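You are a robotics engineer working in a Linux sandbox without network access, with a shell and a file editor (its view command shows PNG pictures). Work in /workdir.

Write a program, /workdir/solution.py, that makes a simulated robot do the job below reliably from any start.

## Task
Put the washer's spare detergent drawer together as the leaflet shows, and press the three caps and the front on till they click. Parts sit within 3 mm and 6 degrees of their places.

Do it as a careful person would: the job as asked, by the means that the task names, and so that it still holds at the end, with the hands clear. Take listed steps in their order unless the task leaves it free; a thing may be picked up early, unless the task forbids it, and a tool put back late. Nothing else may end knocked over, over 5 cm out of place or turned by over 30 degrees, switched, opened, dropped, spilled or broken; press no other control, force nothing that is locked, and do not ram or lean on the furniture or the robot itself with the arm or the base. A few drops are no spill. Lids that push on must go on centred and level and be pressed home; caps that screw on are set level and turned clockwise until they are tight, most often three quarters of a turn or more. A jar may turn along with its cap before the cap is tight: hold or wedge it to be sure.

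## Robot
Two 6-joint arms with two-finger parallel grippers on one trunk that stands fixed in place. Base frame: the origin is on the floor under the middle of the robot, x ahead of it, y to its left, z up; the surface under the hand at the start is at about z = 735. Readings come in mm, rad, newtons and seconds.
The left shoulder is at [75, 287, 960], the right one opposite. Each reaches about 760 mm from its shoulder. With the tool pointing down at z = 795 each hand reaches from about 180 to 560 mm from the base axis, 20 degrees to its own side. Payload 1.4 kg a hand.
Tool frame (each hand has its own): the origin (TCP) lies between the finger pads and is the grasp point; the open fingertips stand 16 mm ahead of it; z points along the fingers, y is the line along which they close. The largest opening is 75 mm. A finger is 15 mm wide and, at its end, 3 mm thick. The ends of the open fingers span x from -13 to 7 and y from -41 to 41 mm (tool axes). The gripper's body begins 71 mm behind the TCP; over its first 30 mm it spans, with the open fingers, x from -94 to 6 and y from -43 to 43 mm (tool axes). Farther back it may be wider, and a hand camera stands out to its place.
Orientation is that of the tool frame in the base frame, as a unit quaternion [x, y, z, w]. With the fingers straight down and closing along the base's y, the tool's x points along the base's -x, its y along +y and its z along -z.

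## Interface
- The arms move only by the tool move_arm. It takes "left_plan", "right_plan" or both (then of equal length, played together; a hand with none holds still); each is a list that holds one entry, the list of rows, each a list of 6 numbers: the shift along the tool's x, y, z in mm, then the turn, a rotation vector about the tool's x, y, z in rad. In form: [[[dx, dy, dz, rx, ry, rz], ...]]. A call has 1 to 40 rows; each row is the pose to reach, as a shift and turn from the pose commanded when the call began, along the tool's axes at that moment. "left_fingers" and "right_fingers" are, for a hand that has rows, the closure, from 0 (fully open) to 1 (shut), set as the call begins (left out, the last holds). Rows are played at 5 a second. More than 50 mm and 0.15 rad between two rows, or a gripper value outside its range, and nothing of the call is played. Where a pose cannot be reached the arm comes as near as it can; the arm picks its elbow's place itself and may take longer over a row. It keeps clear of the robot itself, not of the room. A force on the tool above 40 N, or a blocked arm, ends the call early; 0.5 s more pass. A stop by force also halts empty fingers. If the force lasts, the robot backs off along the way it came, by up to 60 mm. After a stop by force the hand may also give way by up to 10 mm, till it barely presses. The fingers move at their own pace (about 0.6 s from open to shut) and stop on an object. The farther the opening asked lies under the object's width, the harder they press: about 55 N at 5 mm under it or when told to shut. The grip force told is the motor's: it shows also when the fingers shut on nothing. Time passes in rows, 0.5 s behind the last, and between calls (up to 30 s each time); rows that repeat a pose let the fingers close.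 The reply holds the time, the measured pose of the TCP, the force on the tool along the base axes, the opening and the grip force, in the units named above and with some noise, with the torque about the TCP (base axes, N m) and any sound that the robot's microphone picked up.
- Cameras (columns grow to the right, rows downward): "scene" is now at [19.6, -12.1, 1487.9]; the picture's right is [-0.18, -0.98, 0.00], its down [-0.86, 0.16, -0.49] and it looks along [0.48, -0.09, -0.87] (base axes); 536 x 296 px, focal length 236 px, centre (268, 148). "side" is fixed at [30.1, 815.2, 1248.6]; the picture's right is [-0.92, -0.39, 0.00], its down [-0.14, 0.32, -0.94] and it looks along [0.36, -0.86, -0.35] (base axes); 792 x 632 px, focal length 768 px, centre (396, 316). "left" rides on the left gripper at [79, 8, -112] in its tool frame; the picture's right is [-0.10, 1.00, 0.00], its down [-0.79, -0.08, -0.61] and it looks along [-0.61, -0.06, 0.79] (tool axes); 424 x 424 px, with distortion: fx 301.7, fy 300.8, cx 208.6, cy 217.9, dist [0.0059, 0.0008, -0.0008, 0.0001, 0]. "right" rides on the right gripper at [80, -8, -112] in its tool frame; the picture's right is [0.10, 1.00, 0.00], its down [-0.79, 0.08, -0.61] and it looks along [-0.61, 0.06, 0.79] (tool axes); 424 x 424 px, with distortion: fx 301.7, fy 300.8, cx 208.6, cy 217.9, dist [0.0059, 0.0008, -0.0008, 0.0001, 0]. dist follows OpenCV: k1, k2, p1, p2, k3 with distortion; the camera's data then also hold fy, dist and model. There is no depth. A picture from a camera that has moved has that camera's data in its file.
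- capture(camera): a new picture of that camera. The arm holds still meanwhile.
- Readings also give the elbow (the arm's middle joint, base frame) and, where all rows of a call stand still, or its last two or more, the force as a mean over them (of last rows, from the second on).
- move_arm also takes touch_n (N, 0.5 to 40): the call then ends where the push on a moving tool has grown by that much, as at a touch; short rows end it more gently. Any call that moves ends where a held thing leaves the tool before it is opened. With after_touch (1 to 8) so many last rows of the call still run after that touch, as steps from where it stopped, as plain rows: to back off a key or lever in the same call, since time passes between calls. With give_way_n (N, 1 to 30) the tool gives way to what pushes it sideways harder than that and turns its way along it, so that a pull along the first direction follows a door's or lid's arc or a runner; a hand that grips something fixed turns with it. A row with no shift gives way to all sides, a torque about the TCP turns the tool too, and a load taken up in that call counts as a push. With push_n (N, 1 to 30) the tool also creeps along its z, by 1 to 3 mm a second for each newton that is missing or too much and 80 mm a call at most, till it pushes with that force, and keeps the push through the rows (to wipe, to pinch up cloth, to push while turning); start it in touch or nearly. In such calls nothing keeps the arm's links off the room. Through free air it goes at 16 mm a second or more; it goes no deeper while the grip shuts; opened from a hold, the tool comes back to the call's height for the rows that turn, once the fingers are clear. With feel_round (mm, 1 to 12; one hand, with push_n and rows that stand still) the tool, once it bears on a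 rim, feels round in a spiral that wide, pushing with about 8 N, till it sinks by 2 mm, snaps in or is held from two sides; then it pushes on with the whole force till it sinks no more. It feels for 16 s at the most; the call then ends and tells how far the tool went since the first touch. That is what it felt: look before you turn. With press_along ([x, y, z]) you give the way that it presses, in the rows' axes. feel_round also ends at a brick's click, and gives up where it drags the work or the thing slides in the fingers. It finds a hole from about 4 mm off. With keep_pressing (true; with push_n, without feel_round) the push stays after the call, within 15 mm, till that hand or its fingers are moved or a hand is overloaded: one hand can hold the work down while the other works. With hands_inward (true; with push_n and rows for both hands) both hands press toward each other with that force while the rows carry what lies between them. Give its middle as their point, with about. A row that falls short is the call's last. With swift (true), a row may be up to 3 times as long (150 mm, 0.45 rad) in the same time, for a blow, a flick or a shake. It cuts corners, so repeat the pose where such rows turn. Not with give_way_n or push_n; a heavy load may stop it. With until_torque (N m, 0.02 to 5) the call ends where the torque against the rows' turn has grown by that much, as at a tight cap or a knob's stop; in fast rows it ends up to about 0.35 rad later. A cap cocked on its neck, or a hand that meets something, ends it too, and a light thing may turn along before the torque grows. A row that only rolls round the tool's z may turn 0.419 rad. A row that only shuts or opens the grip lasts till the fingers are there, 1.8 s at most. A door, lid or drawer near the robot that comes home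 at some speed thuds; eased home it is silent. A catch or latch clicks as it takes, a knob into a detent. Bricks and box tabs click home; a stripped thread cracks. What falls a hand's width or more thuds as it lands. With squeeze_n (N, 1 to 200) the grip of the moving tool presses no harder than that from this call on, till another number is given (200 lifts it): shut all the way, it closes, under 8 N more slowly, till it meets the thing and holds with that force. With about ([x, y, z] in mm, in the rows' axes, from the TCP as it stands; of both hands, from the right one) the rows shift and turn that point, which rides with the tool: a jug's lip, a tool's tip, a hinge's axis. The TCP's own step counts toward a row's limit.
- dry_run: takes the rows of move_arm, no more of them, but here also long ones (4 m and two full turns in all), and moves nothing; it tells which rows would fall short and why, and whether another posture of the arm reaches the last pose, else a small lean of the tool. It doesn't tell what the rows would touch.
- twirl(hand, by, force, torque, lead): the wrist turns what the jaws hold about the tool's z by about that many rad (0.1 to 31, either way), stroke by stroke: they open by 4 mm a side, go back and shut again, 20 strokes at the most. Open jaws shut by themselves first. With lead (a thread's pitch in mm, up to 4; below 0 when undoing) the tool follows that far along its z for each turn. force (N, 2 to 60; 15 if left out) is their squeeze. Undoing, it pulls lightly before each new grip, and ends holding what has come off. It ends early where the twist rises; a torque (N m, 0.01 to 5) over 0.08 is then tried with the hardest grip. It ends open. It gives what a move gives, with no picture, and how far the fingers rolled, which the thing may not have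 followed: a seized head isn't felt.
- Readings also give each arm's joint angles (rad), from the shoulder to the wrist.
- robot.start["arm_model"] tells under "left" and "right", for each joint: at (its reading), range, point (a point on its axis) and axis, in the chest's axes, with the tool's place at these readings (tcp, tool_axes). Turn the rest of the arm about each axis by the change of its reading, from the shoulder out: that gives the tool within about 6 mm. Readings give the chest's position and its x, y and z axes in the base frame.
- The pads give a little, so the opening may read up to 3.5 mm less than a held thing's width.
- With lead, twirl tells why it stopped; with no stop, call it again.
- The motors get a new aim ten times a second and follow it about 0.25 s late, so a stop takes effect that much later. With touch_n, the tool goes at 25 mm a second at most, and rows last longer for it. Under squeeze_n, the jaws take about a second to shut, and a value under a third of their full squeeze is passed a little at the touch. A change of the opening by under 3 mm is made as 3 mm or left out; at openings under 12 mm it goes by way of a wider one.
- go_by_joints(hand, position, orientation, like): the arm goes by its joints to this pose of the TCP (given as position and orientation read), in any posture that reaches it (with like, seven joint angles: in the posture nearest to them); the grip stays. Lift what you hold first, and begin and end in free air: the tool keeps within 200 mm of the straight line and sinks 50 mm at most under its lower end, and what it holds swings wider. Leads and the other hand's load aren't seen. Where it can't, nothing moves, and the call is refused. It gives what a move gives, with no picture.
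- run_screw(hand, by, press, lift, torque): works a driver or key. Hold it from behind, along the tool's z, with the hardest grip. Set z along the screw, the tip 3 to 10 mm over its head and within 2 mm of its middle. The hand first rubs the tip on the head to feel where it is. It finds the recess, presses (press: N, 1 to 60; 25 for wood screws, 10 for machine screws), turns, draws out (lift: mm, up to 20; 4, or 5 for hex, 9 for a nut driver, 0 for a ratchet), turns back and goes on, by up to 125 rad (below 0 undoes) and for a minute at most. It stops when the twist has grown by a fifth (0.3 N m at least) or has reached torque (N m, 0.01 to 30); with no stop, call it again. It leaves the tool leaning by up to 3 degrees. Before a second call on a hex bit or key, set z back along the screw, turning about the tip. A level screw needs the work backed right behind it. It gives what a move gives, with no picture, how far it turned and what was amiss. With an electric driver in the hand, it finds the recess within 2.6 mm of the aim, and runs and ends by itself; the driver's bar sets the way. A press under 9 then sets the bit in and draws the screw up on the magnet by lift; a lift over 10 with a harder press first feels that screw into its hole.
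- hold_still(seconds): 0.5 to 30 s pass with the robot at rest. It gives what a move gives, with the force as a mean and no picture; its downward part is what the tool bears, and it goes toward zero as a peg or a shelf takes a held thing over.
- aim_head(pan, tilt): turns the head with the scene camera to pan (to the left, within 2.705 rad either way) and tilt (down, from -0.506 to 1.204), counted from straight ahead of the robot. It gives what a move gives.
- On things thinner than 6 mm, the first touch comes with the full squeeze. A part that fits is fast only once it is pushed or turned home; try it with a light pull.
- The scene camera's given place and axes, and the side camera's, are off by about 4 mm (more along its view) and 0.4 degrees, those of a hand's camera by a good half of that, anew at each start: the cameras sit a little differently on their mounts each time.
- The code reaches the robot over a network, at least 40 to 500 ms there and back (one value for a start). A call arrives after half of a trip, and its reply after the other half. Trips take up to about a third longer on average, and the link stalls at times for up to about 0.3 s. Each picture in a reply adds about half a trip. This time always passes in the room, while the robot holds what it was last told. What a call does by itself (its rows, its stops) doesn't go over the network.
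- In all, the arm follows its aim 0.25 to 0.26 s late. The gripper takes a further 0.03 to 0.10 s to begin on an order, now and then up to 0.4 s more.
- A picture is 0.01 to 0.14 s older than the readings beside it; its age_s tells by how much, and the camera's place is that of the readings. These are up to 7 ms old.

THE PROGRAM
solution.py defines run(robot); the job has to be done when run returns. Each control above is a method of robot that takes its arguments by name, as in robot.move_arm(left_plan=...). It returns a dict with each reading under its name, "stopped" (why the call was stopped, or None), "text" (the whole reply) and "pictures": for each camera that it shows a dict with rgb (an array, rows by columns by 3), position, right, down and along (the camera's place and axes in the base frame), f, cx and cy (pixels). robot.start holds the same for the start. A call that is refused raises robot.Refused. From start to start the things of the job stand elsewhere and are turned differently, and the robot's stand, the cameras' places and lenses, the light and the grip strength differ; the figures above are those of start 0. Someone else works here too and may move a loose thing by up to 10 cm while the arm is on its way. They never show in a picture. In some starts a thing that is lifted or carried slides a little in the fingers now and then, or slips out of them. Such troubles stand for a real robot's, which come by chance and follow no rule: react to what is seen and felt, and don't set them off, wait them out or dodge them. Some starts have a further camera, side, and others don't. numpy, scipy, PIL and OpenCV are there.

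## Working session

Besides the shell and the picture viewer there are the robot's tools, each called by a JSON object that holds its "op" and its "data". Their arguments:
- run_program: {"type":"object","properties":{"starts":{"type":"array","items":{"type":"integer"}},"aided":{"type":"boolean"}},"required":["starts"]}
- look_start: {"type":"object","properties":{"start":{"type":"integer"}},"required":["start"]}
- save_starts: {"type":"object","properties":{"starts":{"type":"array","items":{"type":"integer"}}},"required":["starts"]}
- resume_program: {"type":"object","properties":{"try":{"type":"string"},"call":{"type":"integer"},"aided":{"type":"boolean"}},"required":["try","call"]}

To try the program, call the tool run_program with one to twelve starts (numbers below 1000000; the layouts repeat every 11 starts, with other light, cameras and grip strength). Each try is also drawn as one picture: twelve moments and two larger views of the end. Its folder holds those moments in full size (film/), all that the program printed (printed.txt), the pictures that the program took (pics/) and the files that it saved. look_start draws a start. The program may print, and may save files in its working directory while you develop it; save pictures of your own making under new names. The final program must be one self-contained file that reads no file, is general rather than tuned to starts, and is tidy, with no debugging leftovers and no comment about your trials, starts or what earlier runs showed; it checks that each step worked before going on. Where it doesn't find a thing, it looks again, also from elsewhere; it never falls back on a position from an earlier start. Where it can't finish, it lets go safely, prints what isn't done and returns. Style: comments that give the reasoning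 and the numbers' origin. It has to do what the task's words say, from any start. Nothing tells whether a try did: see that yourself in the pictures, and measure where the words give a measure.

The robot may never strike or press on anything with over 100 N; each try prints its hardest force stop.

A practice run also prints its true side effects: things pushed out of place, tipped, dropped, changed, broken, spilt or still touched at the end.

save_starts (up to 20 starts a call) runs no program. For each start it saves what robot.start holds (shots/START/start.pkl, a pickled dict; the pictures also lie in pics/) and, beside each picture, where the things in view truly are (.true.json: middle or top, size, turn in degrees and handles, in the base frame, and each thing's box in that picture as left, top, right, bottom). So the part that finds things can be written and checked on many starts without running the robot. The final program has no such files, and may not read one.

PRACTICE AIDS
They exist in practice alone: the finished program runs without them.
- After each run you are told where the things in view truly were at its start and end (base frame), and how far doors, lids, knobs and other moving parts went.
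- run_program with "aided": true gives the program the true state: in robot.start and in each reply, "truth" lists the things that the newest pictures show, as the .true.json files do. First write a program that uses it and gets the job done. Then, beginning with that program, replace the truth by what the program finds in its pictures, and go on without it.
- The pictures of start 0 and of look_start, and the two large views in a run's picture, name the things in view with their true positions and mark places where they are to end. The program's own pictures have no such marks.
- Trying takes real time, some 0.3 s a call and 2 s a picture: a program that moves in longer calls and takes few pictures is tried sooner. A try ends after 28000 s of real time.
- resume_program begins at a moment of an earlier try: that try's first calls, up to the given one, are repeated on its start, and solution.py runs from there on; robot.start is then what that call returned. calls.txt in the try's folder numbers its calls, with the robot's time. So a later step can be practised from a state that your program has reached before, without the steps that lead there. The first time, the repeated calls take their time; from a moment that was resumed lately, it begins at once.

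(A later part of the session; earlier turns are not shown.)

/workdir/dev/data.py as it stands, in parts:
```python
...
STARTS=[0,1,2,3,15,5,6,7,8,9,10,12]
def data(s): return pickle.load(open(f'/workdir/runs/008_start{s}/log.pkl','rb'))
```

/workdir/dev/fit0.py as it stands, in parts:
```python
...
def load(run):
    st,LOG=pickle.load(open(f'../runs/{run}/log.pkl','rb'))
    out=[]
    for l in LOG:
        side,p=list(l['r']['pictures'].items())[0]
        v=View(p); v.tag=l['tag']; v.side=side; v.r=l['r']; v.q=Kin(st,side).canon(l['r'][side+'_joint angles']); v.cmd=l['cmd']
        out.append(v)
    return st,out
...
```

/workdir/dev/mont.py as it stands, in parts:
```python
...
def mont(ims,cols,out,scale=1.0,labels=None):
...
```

```bash
cd /workdir; cat dev/lib.py dev/x5.py dev/data.py dev/mont.py
```

```text
import glob,sys,pickle,time
def _load(*names):
    for n in names:
        for f in sorted(glob.glob(f'/workdir/src/{n}*.py')): exec(compile(open(f).read(),f,'exec'),globals())
_load('10','20','30')
from data import *
np.set_printoptions(suppress=True,linewidth=200,precision=2)
exec(open('/workdir/dev/x5.py').read().split('HULL=')[0])
class FakeRobot: pass
def arms0(st,cams):
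    r=FakeRobot(); r.start=dict(st); r.start['pictures']={k:dict(right=[1,0,0],down=[0,1,0],along=[0,0,1],position=[0,0,0]) for k in cams}
    A={k:A0(r,k) for k in cams}
    for k in A: A[k].cam=cams[k]
    return A
def darkmask(v,rgb):
    g=cv2.GaussianBlur(rgb,(0,0),1).astype(int)
    m=np.zeros(v.free.shape,np.uint8); m[310:]=1
    return m
def draw(v,shape,C,sc=2,im=None,others=()):
    if im is None: im=cv2.resize(v.image.clip(0,255).astype(np.uint8)[...,::-1],None,fx=sc,fy=sc,interpolation=cv2.INTER_CUBIC)
    P,l,px,n=v.edges(shape,C,others)
    if len(P)==0: return im
    o,w=v.match(px,n,2)
    for p,ww,oo in zip(px,w,o):
        cv2.circle(im,tuple(np.round(((p+0.5)*sc-0.5)*16).astype(int)),14,(0,0,255) if ww>0 and abs(oo)<0.8 else (255,0,255) if ww>0 else (255,255,0),-1,cv2.LINE_AA,4)
    return im
def bundle(obs,make,p,free,iters=4,reach=2.5,verbose=True):
    """obs: list of dict(v,C,guess,spread,[arg]); make(p,arg)->solids"""
    p=dict(p)
    for it in range(iters):
        cache={}; nf=len(free); H=np.eye(nf)*0.3; g=np.zeros(nf); sh=[]
        for o in obs:
            arg=o.get('arg')
            if arg not in cache:
                sol=make(p,arg); S=Shape(sol,2.5,o.get('creases',True))
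                # which solid / edge each point lies on
                dP=np.zeros((nf,len(S.point),3)); done=np.zeros(len(S.point),bool)
                per=[make({**p,k:p[k]+0.01},arg) for k in free]
                for si,(c,_) in enumerate(sol):
                    for a in range(len(c)):
                        for b in range(a+1,len(c)):
                            e=c[b]-c[a]; L=norm(e)
                            if L<1: continue
                            f=(S.point-c[a])@e/L**2
                            on=(f>0)&(f<1)&(norm(c[a]+f[:,None]*e-S.point,axis=1)<1e-4)&(np.abs(unit(S.step)@e/L)>0.9999)&~done
                            if on.any():
                                done|=on
                                for k in range(nf):
                                    d=(per[k][si][0]-c)/0.01; dP[k,on]=d[a]+f[on,None]*(d[b]-d[a])
                cache[arg]=(S,dP,{tuple(x):i for i,x in enumerate(S.point)})
            S,dP,ix=cache[arg]; v=o['v']
            o['C'],s,I=v.fit(S,o['C'],o['guess'],o['spread'],o.get('others',()),reaches=(reach,2)); o['s']=s; sh.append(s); C=o['C']; o['S']=S
            P,l,px,n=v.edges(S,C,o.get('others',()))
            if len(P)<10 or s<o.get('min',0.3): continue
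            off,w=v.match(px,n,reach); seen=carry(C,P)
            pull=np.c_[n,-(n*seen[:,:2]).sum(1)/seen[:,2]]*v.focal[0]/seen[:,2:]@C[:3,:3]
            Jp=np.einsum('kij,ij->ik',dP[:,[ix[tuple(x)] for x in P]],pull); Jc=np.c_[pull,np.cross(P,pull)]
            W=w*np.minimum(l*v.focal[0]/seen[:,2]/6,1)/0.36/(1+(off/(0.35*reach))**2)
            hold=np.linalg.inv(o['spread'])
            A=Jc.T@(Jc*W[:,None])+hold; B=Jp.T@(Jc*W[:,None]); gc=Jc.T@(W*-off)+hold@to_step(inverse(o['guess'])@C)
            H+=Jp.T@(Jp*W[:,None])-B@np.linalg.solve(A,B.T); g+=Jp.T@(W*-off)-B@np.linalg.solve(A,gc)
        x=-np.linalg.solve(H,g)
        for k,d in zip(free,x): p[k]+=d
    if verbose: print('share %.3f'%np.mean(sh),' '.join('%s=%.2f(%.2f)'%(k,p[k],e) for k,e in zip(free,np.sqrt(np.diag(np.linalg.inv(H))))))
    return p
def slide(v,S,C,R=40,k=3,others=()):
    P,l,uv,n=v.edges(S,C,others)
    if len(P)<5: return [C]
    if not hasattr(v,'G'):
        im=cv2.GaussianBlur(v.image,(0,0),0.7); gx=cv2.Sobel(im,-1,1,0)/8; gy=cv2.Sobel(im,-1,0,1)/8; v.G=[]
        for a in range(12):
            c,s_=np.cos(a*np.pi/12),np.sin(a*np.pi/12)
            v.G.append(cv2.GaussianBlur((np.clip(norm(gx*c+gy*s_,axis=2)-1.5*norm(gy*c-gx*s_,axis=2),0,10)*v.free).astype(np.float32),(0,0),1.2))
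    Sc=np.zeros((2*R+1,2*R+1)); b=np.round(np.arctan2(n[:,1],n[:,0])/np.pi*12).astype(int)%12
    for a in np.unique(b):
        G=np.pad(v.G[a],R)
        for (x,y),w in zip(np.round(uv[b==a]).astype(int),l[b==a]): Sc+=w*G[y:y+2*R+1,x:x+2*R+1]
    out=[]; m=uv.mean(0)
    for i in range(k):
        y,x=np.unravel_index(Sc.argmax(),Sc.shape); Sc[max(0,y-4):y+5,max(0,x-4):x+5]=0
        out.append(frame(align(v.ray(m),v.ray(m+[x-R,y-R])))@C)
    return out
def find(v,S,C,spread,R=40,n=8,others=()):
    rng=np.random.default_rng(0)
    best=max((v.fit(S,c,C,spread,others,reaches=(8,6,4,3,2,2)) for c in slide(v,S,C,R,others=others)),key=lambda r:r[1])
    for i in range(n):
        r=v.fit(S,best[0]@to_pose(rng.normal(size=6)*[2,2,2,.02,.02,.02]),C,spread,others,reaches=(5,4,3,2,2))
        if r[1]>best[1]: best=r
    if hasattr(v,'G'): del v.G
    return best
SECT=((16,-6.2,2.7),(-10.5,-27,7.5),(-34,-50,17.3),(-60,-95,28))
def fingers(w):
    out=[]
    for s in(-1,1):
        cuts=[box(x,5.5,s*w/2,s*(w/2+t),z,z)[::2] for z,x,t in SECT]
        out+=[(np.vstack(c),GREY) for c in zip(cuts,cuts[1:])]
    return out
FING=Shape(fingers(75),3,False)
def mount(pic,cam):
    v=View(pic); v.free[255:]=0
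    return inverse(find(v,FING,inverse(cam),np.diag([2.5,2.5,2.5,.003,.003,.003])**2,14,0)[0])
def hview(pic,cam,w=75):
    v=View(pic); v.free[305:]=0
    for c,_ in fingers(w): cv2.fillConvexPoly(v.free,cv2.convexHull(v.project(carry(inverse(cam),c)).round().astype(np.int32)),0)
    v.free=cv2.erode(v.free,np.ones((7,7),np.uint8)); return v
import pickle,time
J=[0,1,3,4,5,6]
class A0:
    def __init__(s,robot,side):
        s.robot=robot; s.side=side; st=robot.start
        s.sign=np.array([-1,1,1,1,1,-1.]) if side=='left' else np.array([1,1,1,1,-1,1.])
        s.zero=np.array([0,0,0,0,np.pi/2,0])
        s.rng=np.sort((np.array(st['arm_model'][side]['range'])[J]-s.zero[:,None])*s.sign[:,None],axis=1)
        s.base=np.array([60,300 if side=='left' else -300,960.]); s.t=np.array([44.0,0,166.2])
        s.r=st; s.cmd=frame(Rotation.from_quat(st[side+'_orientation']).as_matrix(),st[side+'_position'])
        p=st['pictures'][side]; s.cam=inverse(s.cmd)@frame(np.array([p['right'],p['down'],p['along']]).T,p['position'])
        s.c=s.q; s.dir=np.zeros(6)
    @property
    def q(s): return (np.array(s.r[s.side+'_joint angles'])[J]-s.zero)*s.sign
    def fk(s,q):
        a=q[...,1]; b=a+q[...,2]-0.24017; c=a+q[...,2]+q[...,3]
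        r=20+264*np.sin(a)+252.24*np.sin(b)+74*np.sin(c); z=264*np.cos(a)+252.24*np.cos(b)+74*np.cos(c)
        R=rz(q[...,0])@ry(c-np.pi)@rx(q[...,4])@DOWN@rz(q[...,5])
        return frame(R,s.base+np.stack([r*np.cos(q[...,0]),r*np.sin(q[...,0]),z],-1)+R@s.t)
    def ik(s,T):
        R=T[...,:3,:3]; W=T[...,:3,3]-R@s.t-s.base
        f=np.arctan2(W[...,1],W[...,0]); M=rz(-f)@R
        w=np.arcsin(np.clip(M[...,1,2],-1,1)); c=np.arctan2(M[...,0,2],M[...,2,2])%(2*np.pi)
        roll=np.arctan2(M[...,1,0],M[...,1,1])
        r=np.hypot(W[...,0],W[...,1])-20-74*np.sin(c); z=W[...,2]-74*np.cos(c)
        k=(r*r+z*z-264**2-252.24**2)/(2*264*252.24)
        e=np.arccos(np.clip(k,-1,1)); a=np.arctan2(r,z)-np.arctan2(252.24*np.sin(e),264+252.24*np.cos(e))
        q=np.stack([f,a,e+0.24017,c-a-e-0.24017,w,roll],-1)
        return q,np.minimum(np.minimum(q-s.rng[:,0],s.rng[:,1]-q).min(-1),e-0.25)
    def rows(s,q1):
        d=q1-s.c; T=s.fk(s.c+np.linspace(0,1,21)[:,None]*d); st=to_step(inverse(T[:-1])@T[1:])
        n=int(np.ceil(20*max(norm(st[:,:3],axis=1).max()/40,norm(st[:,3:],axis=1).max()/0.13)))+1
        return s.c+np.r_[np.arange(1,n+1)/n,1,1][:,None]*d
    def go(s,q1):
        Q=s.rows(q1); s.dir=q1-s.c
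        for i in range(0,len(Q),40):
            T=s.fk(Q[i:i+40])
            s.r=s.robot.move_arm(**{s.side+'_plan':[to_step(inverse(s.cmd)@T).tolist()]}); s.cmd=T[-1]
            if s.r['stopped'] or 'reach' in s.r['text']: print('STOP',s.r['stopped'],s.r['text'][-500:])
        s.c=q1
HULL=np.array([(0,40,16),(0,-40,16),(-94,60,-60),(-94,-60,-60),(100,0,-100),(0,60,-60),(0,-60,-60.)])
def run(robot):
    arms={k:A0(robot,k) for k in('left','right')}; LOG=[]
    rng=np.random.default_rng(int(robot.start['left_position'][0]*10))
    def park(a):
        q=np.array([85*DEG*np.sign(a.base[1]),0.0,1.75,1.25,0,0]); m=q.copy(); m[0]=a.c[0]
        a.go(m); a.go(q)
    def snap(cam,tag):
        c=robot.capture(camera=cam); a=arms.get(cam)
        p=c['pictures'][cam]
        LOG.append(dict(tag=tag,cam=cam,pic=p,truth=c['truth'],q=a and a.q,c=a and a.c,dir=a and a.dir,w=a and a.r[cam+'_width']))
    for a in arms.values(): park(a)
    for pan,tilt in[(0,0.95),(0.45,0.95),(-0.45,0.95)]:
        r=robot.aim_head(pan=pan,tilt=tilt); snap('scene','head')
    tr={}
    for l in LOG:
        for t in l['truth']: tr[t['name'],tuple(t['centre'])]=t
    for k,a in arms.items():
        snap(k,'park')
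        todo=[t for t in tr.values() if any(w in t['name'] for w in('insert','cap','divider','front')) and (t['centre'][1]>60)==(k=='left')]
        sh=[t for t in tr.values() if 'shell' in t['name']]
        todo=sorted(todo+sh*9,key=lambda t:-t['centre'][1]*np.sign(a.base[1]))
        for t in todo:
            tgt=np.array(t['centre']); N=400; shell='shell' in t['name']
            d=tgt-a.base; az=np.arctan2(d[1],d[0])
            R=rz(az)@ry(-rng.uniform(-10,45,N)*DEG)@rx(rng.uniform(-1,1,N)*DEG*(40 if shell else 15))@DOWN@rz(rng.uniform(-1,1,N)*DEG*(110 if shell else 50))
            pt=carry(a.cam,unit(np.array([0,-0.32,1]))*rng.uniform(220,340 if shell else 290,N)[:,None])
            T=frame(R,tgt-(R@pt[...,None])[...,0]); q,m=a.ik(T)
            ok=(m>0.08)&((R@a.cam[:3,:3]@unit(np.array([0,-0.32,1])))[:,2]<-0.6)
            for i in np.nonzero(ok)[0]:
                P=carry(a.fk(a.rows(q[i])),HULL)
                if P[...,2].min()>850 and not ((P[...,0]<170)&(P[...,2]<920)).any() and P[...,0].max()<680:
                    a.go(q[i]); snap(k,t['name']); break
            else: print('no view',k,t['name'])
        park(a)
    st={k:v for k,v in robot.start.items() if k!='pictures'}
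    pickle.dump((st,list(tr.values()),LOG,{k:a.cam for k,a in arms.items()}),open('log.pkl','wb'))
import pickle,sys,cv2,numpy as np
sys.path.insert(0,'/workdir/dev')
from mont import mont
STARTS=[0,1,2,3,15,5,6,7,8,9,10,12]
def data(s): return pickle.load(open(f'/workdir/runs/008_start{s}/log.pkl','rb'))
import cv2,numpy as np,sys,pickle
def mont(ims,cols,out,scale=1.0,labels=None):
    ims=[cv2.resize(i,None,fx=scale,fy=scale,interpolation=cv2.INTER_CUBIC if scale>1 else cv2.INTER_AREA) for i in ims]
    h=max(i.shape[0] for i in ims); w=max(i.shape[1] for i in ims)
    rows=(len(ims)+cols-1)//cols
    M=np.zeros((rows*h,cols*w,3),np.uint8)
    for k,i in enumerate(ims):
        i=i.copy()
        cv2.putText(i,str(k if labels is None else labels[k]),(4,16),0,0.55,(255,0,255),2)
        M[k//cols*h:k//cols*h+i.shape[0],k%cols*w:k%cols*w+i.shape[1]]=i
    cv2.imwrite(out,M)
if __name__=='__main__':
    st,LOG=pickle.load(open(sys.argv[1],'rb'))
    idx=eval(sys.argv[2]); 
    mont([list(LOG[i]['r']['pictures'].values())[0]['rgb'][...,::-1] for i in idx],int(sys.argv[3]),'m.png',float(sys.argv[4]),list(idx))
```

View /workdir/start0/pics/000_scene.png

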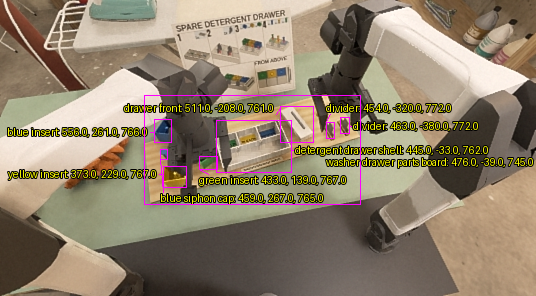

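View /workdir/start0/pics/000_side.png

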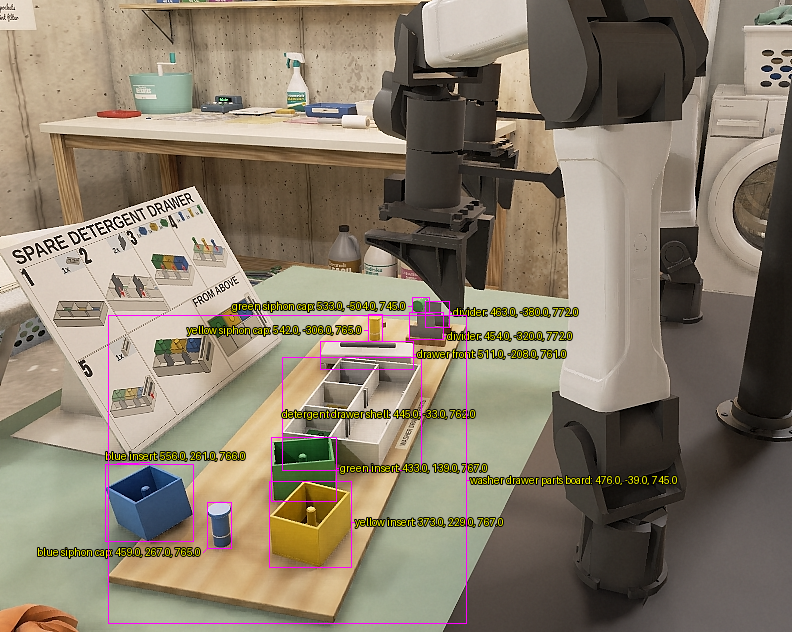

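```bash
cd /workdir; cat dev/m_shell2.py dev/t3.py; export OMP_NUM_THREADS=1; cd dev; python -c "
from lib import *
st,tr,LOG,cams=data(0)
for t in tr: print(t)
for i,l in enumerate(LOG): print(i,l['tag'],l['cam'])
f=pickle.load(open('fit_0.pkl','rb')); print(type(f),len(f)); print([type(x) for x in f])
"
```

```text
from lib import *
p0=dict(L=120,W=62.5,H=36,wy=59.5,xb=-117,xf=117,m0=-1,m1=2,a0=-45,a1=-42,b0=30,b1=33,c0=105,c1=108,fl=3,r1=-53.5,r2=30.5,rg=2.25,rw=4.75,rd=3.75,rh=32,lx=30,ly=22,l1=-81,l2=-6,l3=69,lyc=30.75,lz=3.3,Hi=36)
def make(p,arg=None):
    g=type('P',(),p)
    L=[(-g.L,g.L,-g.W,g.W,0,g.fl),(-g.L,g.L,g.wy,g.W,0,g.H),(-g.L,g.L,-g.W,-g.wy,0,g.H),(-g.L,g.xb,-g.W,g.W,0,g.H),(g.xf,g.L,-g.W,g.W,0,g.H),
       (-g.L+1,g.c1,g.m0,g.m1,1,g.H)]
    L+=[(a,b,g.m1-1,g.W-1,1,g.H) for a,b in((g.a0,g.a1),(g.b0,g.b1),(g.c0,g.c1))]
    L+=[(x-g.lx,x+g.lx,g.lyc-g.ly,g.lyc+g.ly,1,g.lz) for x in(g.l1,g.l2,g.l3)]
    if arg:
      for x in(g.r1,g.r2):
        for s in(-1,1):
            L+=[(x+s*g.rg,x+s*g.rw,g.m0+1,g.m0-g.rd,1,g.rh),(x+s*g.rg,x+s*g.rw,-g.wy-1,-g.wy+g.rd,1,g.rh)]
    return [(box(*b),WHITE) for b in L]
if __name__=='__main__':
    S=Shape(make(p0),4); out={}
    for s in STARTS[int(sys.argv[1])::2]:
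        t0=time.time(); st,tr,LOG,cams=data(s); A=arms0(st,cams)
        t=[t for t in tr if 'shell' in t['name']][0]; O=frame(rz(t['yaw']*DEG),np.array(t['centre'])-[0,0,18])
        M={}
        for k in cams:
            Ms=[mount(l['pic'],cams[k]) for l in LOG if l['cam']==k and l['tag']!='park'][:5]
            E=to_step(inverse(cams[k])@np.array(Ms)); M[k]=cams[k]@to_pose(np.median(E,0)); print(s,k,np.median(E,0)[:3],E.std(0)[:3])
        fits={}
        for i,l in enumerate(LOG):
            if 'shell' in l['tag']:
                k=l['cam']; v=hview(l['pic'],M[k]); C=inverse(A[k].fk(l['q'])@M[k])@O
                C,sh,I=find(v,S,C,np.diag([30,30,30,.1,.1,.1])**2,50,10); fits[i]=(C,sh,I)
        print(np.array([f[1] for f in fits.values()]),time.time()-t0,flush=True)
        pickle.dump((M,O,fits),open(f'fit_{s}.pkl','wb'))
exec(open('t2.py').read().split('def res')[0])
U=np.array([1,1,1,DEG,DEG,DEG])
BL=dict(j=[1,3,3,3,1.5,3],J=[.7]*6,m=[.5]*3+[.25]*3,o=[.4,.4,.3,.05,.05,.3],p=[.15]*6,g=[1]*6,t=[2,2,2,2,2,2],w=[4,4,4,2.5,2.5,2.5],a=[4,4,4,2.5,2.5,2.5],
  l=[3,3,3,3,3,3], s=[.6]*6, c=[.6]*6, k=[.6]*6, L=[2]*6)
def res(x,d,mode):
    s,k,a,M,O,q,dr,C=d
    b={m:x[6*i:6*i+6] for i,m in enumerate(mode)}; g=lambda m:b.get(m,np.zeros(6))
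    qt=q+DEG*(g('j')+g('J')+dr*g('p')+torque(a,q)*g('g')/5+g('s')*np.sin(q)+g('c')*np.cos(q)+g('k')*(q-q.mean(0)))
    T=a.fk(qt); 
    if 'L' in b:
        A=q[:,1]; bb=A+q[:,2]-0.24; c=A+q[:,2]+q[:,3]; L=g('L')
        r=L[0]*np.sin(A)+L[1]*np.sin(bb)+L[2]*np.sin(c); z=L[0]*np.cos(A)+L[1]*np.cos(bb)+L[2]*np.cos(c)
        T[:,:3,3]+=np.c_[r*np.cos(q[:,0]),r*np.sin(q[:,0]),z]+T[:,:3,:3]@L[3:]
    w=to_pose(g('w')*U); T=frame(w[:3,:3]@T[:,:3,:3],T[:,:3,3]+w[:3,3])
    Z=rz(q[:,0]); w=to_pose(g('a')*U); T=frame(Z@w[:3,:3]@np.swapaxes(Z,1,2)@T[:,:3,:3],T[:,:3,3]+Z@w[:3,3])
    T=T@to_pose(g('t')*U)@M@to_pose(g('m')*U)@C
    return to_step(inverse(O@to_pose(g('o')*U))@T)/U
for mode in sys.argv[1:]:
    R=[];X=[];ev=0; pri=np.concatenate([BL[m] for m in mode]); sg=np.array([.6,.6,.6,.16,.16,.13])
    for d in D:
        r=least_squares(lambda x:np.r_[(res(x*pri,d,mode)/sg).ravel(),x],np.zeros(len(pri)))
        R.append(res(r.x*pri,d,mode)); X.append(r.x*pri); ev+=r.cost+0.5*np.linalg.slogdet(r.jac.T@r.jac)[1]
    X=np.array(X); print(mode,'ev %.0f'%ev,np.vstack(R).std(0),'|',' '.join('%s%s'%(m,np.sqrt((X[:,6*i:6*i+6]**2).mean(0)).round(1)) for i,m in enumerate(mode) if m not in 'mop'),flush=True)
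{'name': 'detergent drawer shell', 'centre': [445.0, -33.0, 762.0], 'size': [240.0, 125.0, 36.0], 'yaw': -81.0, 'tilt': 0, 'foot_top_z': [744.0, 780.0]}
{'name': 'divider', 'centre': [454.0, -320.0, 772.0], 'size': [3.0, 57.0, 56.0], 'yaw': -81.0, 'tilt': 0, 'foot_top_z': [744.0, 800.0]}
{'name': 'divider', 'centre': [463.0, -380.0, 772.0], 'size': [3.0, 57.0, 56.0], 'yaw': -81.0, 'tilt': 0, 'foot_top_z': [744.0, 800.0]}
{'name': 'green insert', 'centre': [433.0, 139.0, 767.0], 'size': [70.0, 56.0, 46.0], 'yaw': -148.0, 'tilt': 0, 'foot_top_z': [744.0, 790.0]}
{'name': 'yellow insert', 'centre': [373.0, 229.0, 767.0], 'size': [70.0, 56.0, 46.0], 'yaw': -90.0, 'tilt': 0, 'foot_top_z': [744.0, 790.0]}
{'name': 'blue insert', 'centre': [556.0, 261.0, 766.0], 'size': [70.0, 56.0, 46.0], 'yaw': 158.0, 'tilt': 11, 'foot_top_z': [735.0, 797.0]}
{'name': 'green siphon cap', 'centre': [533.0, -504.0, 745.0], 'size': [24.0, 24.0, 42.0], 'yaw': -20.0, 'tilt': 86, 'foot_top_z': [730.0, 761.0]}
{'name': 'yellow siphon cap', 'centre': [542.0, -306.0, 765.0], 'size': [24.0, 24.0, 42.0], 'yaw': -81.0, 'tilt': 0, 'foot_top_z': [744.0, 786.0]}
{'name': 'blue siphon cap', 'centre': [459.0, 267.0, 765.0], 'size': [24.0, 24.0, 42.0], 'yaw': -81.0, 'tilt': 0, 'foot_top_z': [744.0, 786.0]}
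{'name': 'drawer front', 'centre': [511.0, -208.0, 761.0], 'size': [34.0, 144.0, 53.0], 'yaw': -79.0, 'tilt': 90, 'foot_top_z': [744.0, 778.0]}
{'name': 'small folded t-shirt', 'centre': [308.0, 777.0, 766.0], 'size': [189.0, 229.0, 21.0], 'yaw': -89.0, 'tilt': 0, 'foot_top_z': [756.0, 777.0]}
{'name': 'small folded t-shirt', 'centre': [307.0, 780.0, 745.0], 'size': [189.0, 229.0, 21.0], 'yaw': -91.0, 'tilt': 0, 'foot_top_z': [733.0, 757.0]}
0 head scene
1 head scene
2 head scene
3 park left
4 blue siphon cap left
5 blue insert left
6 yellow insert left
7 green insert left
8 detergent drawer shell left
9 detergent drawer shell left
10 detergent drawer shell left
11 detergent drawer shell left
12 detergent drawer shell left
13 detergent drawer shell left
14 detergent drawer shell left
15 detergent drawer shell left
16 detergent drawer shell left
17 park right
18 green siphon cap right
19 divider right
20 divider right
21 yellow siphon cap right
22 drawer front right
23 detergent drawer shell right
24 detergent drawer shell right
25 detergent drawer shell right
26 detergent drawer shell right
27 detergent drawer shell right
28 detergent drawer shell right
29 detergent drawer shell right
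30 detergent drawer shell right
31 detergent drawer shell right
<class 'tuple'> 3
[<class 'dict'>, <class 'numpy.ndarray'>, <class 'dict'>]
```

```bash
cd /workdir/dev; export OMP_NUM_THREADS=1; python -c "
from lib import *
ims=[]
for s in STARTS:
    st,tr,LOG,cams=data(s); ims.append(LOG[0]['pic']['rgb'][40:250,40:500,::-1])
    print(s,LOG[0]['pic']['f'],LOG[0]['pic']['rgb'].shape,LOG[0]['pic'].get('dist'),np.round(LOG[0]['pic']['position']),LOG[3]['pic']['f'],LOG[3]['pic']['rgb'].shape)
mont(ims,3,'../m.png',1.4,STARTS)
"
```

```text
0 235.9 (296, 536, 3) None [  27.   -0. 1495.] 301.7 (424, 424, 3)
1 245.6 (296, 536, 3) None [  28.   -0. 1496.] 301.7 (424, 424, 3)
2 233.0 (296, 536, 3) None [  28.    0. 1496.] 301.7 (424, 424, 3)
3 201.1 (296, 536, 3) None [  28.   -0. 1496.] 301.7 (424, 424, 3)
15 216.8 (296, 536, 3) None [  27.    0. 1495.] 301.7 (424, 424, 3)
5 178.3 (296, 536, 3) None [  27.   -0. 1495.] 301.7 (424, 424, 3)
6 235.1 (296, 536, 3) None [  27.   -0. 1495.] 301.7 (424, 424, 3)
7 194.8 (296, 536, 3) None [  28.   -0. 1496.] 301.7 (424, 424, 3)
8 206.3 (296, 536, 3) None [  27.    0. 1495.] 301.7 (424, 424, 3)
9 198.2 (296, 536, 3) None [  27.   -0. 1495.] 301.7 (424, 424, 3)
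10 220.8 (296, 536, 3) None [  27.    0. 1495.] 301.7 (424, 424, 3)
12 207.1 (296, 536, 3) None [  27.   -0. 1495.] 301.7 (424, 424, 3)
```

View /workdir/m.png

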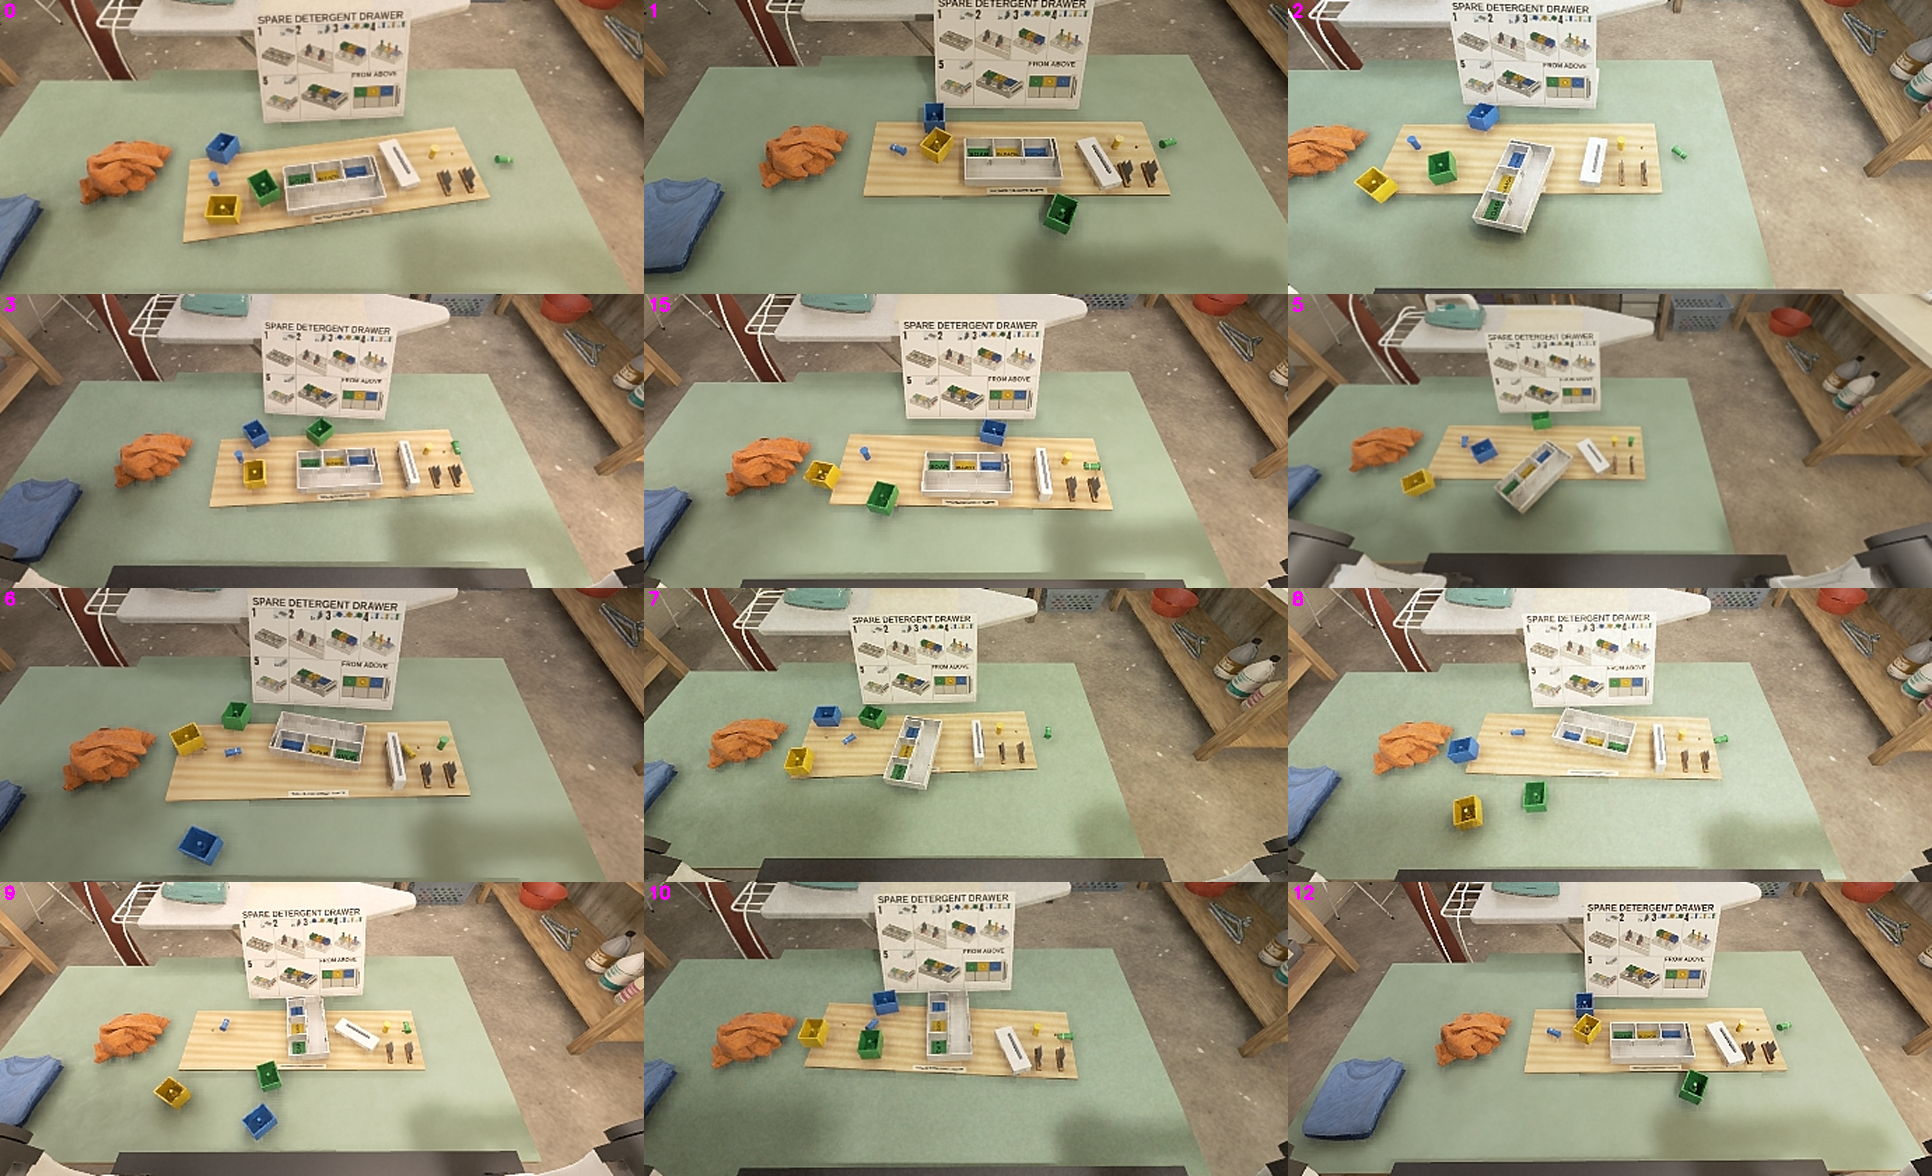

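```bash
cd /workdir/dev; cat t2.py | head -30; export OMP_NUM_THREADS=1; python -c "
from lib import *
ims={}
for s in STARTS:
    st,tr,LOG,cams=data(s)
    for t in tr:
        if t['tilt'] not in (0,) or 'shell' in t['name'] or 'board' in t['name']: print(s,t['name'],t['centre'],t['yaw'],t['tilt'],t['foot_top_z'])
    for l in LOG:
        if 'front' in l['tag']: ims.setdefault('f',[]).append(l['pic']['rgb'][20:300,60:380,::-1])
mont(ims['f'],4,'../m.png',1.4)
"
```

```text
from m_shell2 import *
from scipy.optimize import least_squares
def torque(a,q):
    A=q[...,1]; b=A+q[...,2]-0.24; c=A+q[...,2]+q[...,3]
    t4=0.9*9.8*0.16*np.sin(c); t3=9.8*(1.0*0.13+1.3*0.252)*np.sin(b)+t4; t2=9.8*(1.5*0.13+2.3*0.264)*np.sin(A)+t3
    t5=0.6*9.8*0.09*np.sin(q[...,4])*-np.cos(c)
    return np.stack([0*t2,t2,t3,t4,t5,0*t2],-1)
D=[]
for s in STARTS:
    st,tr,LOG,cams=data(s); A=arms0(st,cams); M,O,fits=pickle.load(open(f'fit_{s}.pkl','rb'))
    for k in cams:
        ii=[i for i in fits if LOG[i]['cam']==k and fits[i][1]>0.7]
        D.append((s,k,A[k],M[k],O,np.array([LOG[i]['q'] for i in ii]),np.array([np.sign(LOG[i]['dir']) for i in ii]),np.array([fits[i][0] for i in ii])))
def res(x,d,mode):
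    s,k,a,M,O,q,dr,C=d
    qt=q+x[:6]*DEG+dr*x[18:24]*DEG*('p' in mode)+torque(a,q)*x[24:30]*DEG/5*('g' in mode)
    T=a.fk(qt)@to_pose(x[30:36]*[1,1,1,DEG,DEG,DEG]*('t' in mode))@M@to_pose(x[6:12]*[1,1,1,DEG,DEG,DEG])@C
    e=to_step(inverse(O@to_pose(x[12:18]*[1,1,1,DEG,DEG,DEG]))@T)/[1,1,1,DEG,DEG,DEG]
    return e
pri=np.r_[[3]*6,[.5]*3,[.25]*3,[.4,.4,.3,.05,.05,.3],[.3]*6,[1]*6,[2,2,2,1,1,1]]
for mode in('','p','g','pg','pgt'):
    R=[];X=[]
    for d in D:
        x=least_squares(lambda x:np.r_[(res(x,d,mode)/[.7,.7,.7,.2,.2,.2]).ravel(),x/pri],np.zeros(36)).x
        R.append(res(x,d,mode)); X.append(x)
        if mode=='pg': print(d[0],d[1][0],x[:6],x[6:12],'play',x[18:24],'sag',x[25:29],R[-1].std(0)[:3])
    print(mode,np.vstack(R).std(0),'raw',np.vstack([res(np.zeros(36),d,mode) for d in D]).std(0)); X=np.array(X)
    if 'pg' in mode: print(X.mean(0).reshape(6,6)); print(X.std(0).reshape(6,6))
0 detergent drawer shell [445.0, -33.0, 762.0] -81.0 0 [744.0, 780.0]
0 blue insert [556.0, 261.0, 766.0] 158.0 11 [735.0, 797.0]
0 green siphon cap [533.0, -504.0, 745.0] -20.0 86 [730.0, 761.0]
0 drawer front [511.0, -208.0, 761.0] -79.0 90 [744.0, 778.0]
1 detergent drawer shell [515.0, -128.0, 762.0] -90.0 0 [744.0, 780.0]
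1 green siphon cap [585.0, -564.0, 745.0] -2.0 86 [730.0, 761.0]
1 blue siphon cap [559.0, 168.0, 755.0] 62.0 86 [741.0, 768.0]
1 drawer front [513.0, -350.0, 761.0] -82.0 90 [744.0, 778.0]
2 detergent drawer shell [442.0, 236.0, 762.0] -12.0 0 [744.0, 780.0]
2 blue insert [667.0, 374.0, 765.0] -19.0 11 [735.0, 796.0]
2 green siphon cap [552.0, -201.0, 745.0] -65.0 86 [730.0, 761.0]
2 drawer front [514.0, 39.0, 761.0] -128.0 90 [744.0, 778.0]
3 detergent drawer shell [453.0, -54.0, 762.0] -86.0 0 [744.0, 780.0]
3 green siphon cap [541.0, -433.0, 755.0] -177.0 85 [741.0, 768.0]
15 detergent drawer shell [456.0, -11.0, 762.0] -91.0 0 [744.0, 780.0]
15 yellow insert [454.0, 390.0, 763.0] -106.0 8 [735.0, 791.0]
15 green siphon cap [486.0, -369.0, 755.0] 89.0 86 [741.0, 768.0]
5 detergent drawer shell [434.0, 243.0, 762.0] -37.0 0 [744.0, 780.0]
5 green insert [671.0, 260.0, 765.0] -74.0 13 [735.0, 796.0]
5 yellow insert [398.0, 622.0, 763.0] -59.0 8 [735.0, 792.0]
5 blue siphon cap [572.0, 533.0, 755.0] -170.0 86 [741.0, 768.0]
5 drawer front [509.0, 53.0, 761.0] -94.0 90 [744.0, 778.0]
6 detergent drawer shell [548.0, 6.0, 762.0] 79.0 0 [744.0, 780.0]
6 green insert [627.0, 241.0, 765.0] -9.0 11 [735.0, 795.0]
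6 yellow siphon cap [518.0, -235.0, 755.0] 24.0 86 [741.0, 768.0]
6 blue siphon cap [512.0, 234.0, 755.0] -71.0 86 [741.0, 768.0]
7 detergent drawer shell [504.0, 154.0, 762.0] -9.0 0 [744.0, 780.0]
7 green siphon cap [590.0, -288.0, 745.0] -85.0 86 [730.0, 761.0]
7 blue siphon cap [553.0, 379.0, 755.0] 132.0 86 [741.0, 768.0]
8 detergent drawer shell [588.0, 43.0, 762.0] 74.0 0 [744.0, 780.0]
8 blue insert [521.0, 442.0, 764.0] -82.0 10 [735.0, 794.0]
8 green siphon cap [573.0, -359.0, 745.0] -168.0 86 [730.0, 761.0]
8 blue siphon cap [596.0, 293.0, 755.0] 90.0 86 [741.0, 768.0]
9 detergent drawer shell [578.0, 38.0, 762.0] 5.0 0 [744.0, 780.0]
9 green insert [393.0, 144.0, 763.0] 19.0 7 [735.0, 791.0]
9 green siphon cap [578.0, -298.0, 755.0] 24.0 86 [741.0, 769.0]
9 blue siphon cap [591.0, 315.0, 754.0] 60.0 86 [739.0, 770.0]
9 drawer front [543.0, -125.0, 761.0] -36.0 90 [744.0, 778.0]
10 detergent drawer shell [588.0, 40.0, 762.0] 3.0 0 [744.0, 780.0]
10 green siphon cap [545.0, -304.0, 755.0] 88.0 86 [741.0, 768.0]
10 blue siphon cap [590.0, 271.0, 755.0] -29.0 86 [741.0, 768.0]
10 drawer front [498.0, -141.0, 761.0] -68.0 90 [744.0, 778.0]
12 detergent drawer shell [515.0, -128.0, 762.0] -90.0 0 [744.0, 780.0]
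12 green siphon cap [585.0, -564.0, 745.0] -2.0 86 [730.0, 761.0]
12 blue siphon cap [559.0, 168.0, 755.0] 62.0 86 [741.0, 768.0]
12 drawer front [513.0, -350.0, 761.0] -82.0 90 [744.0, 778.0]
```

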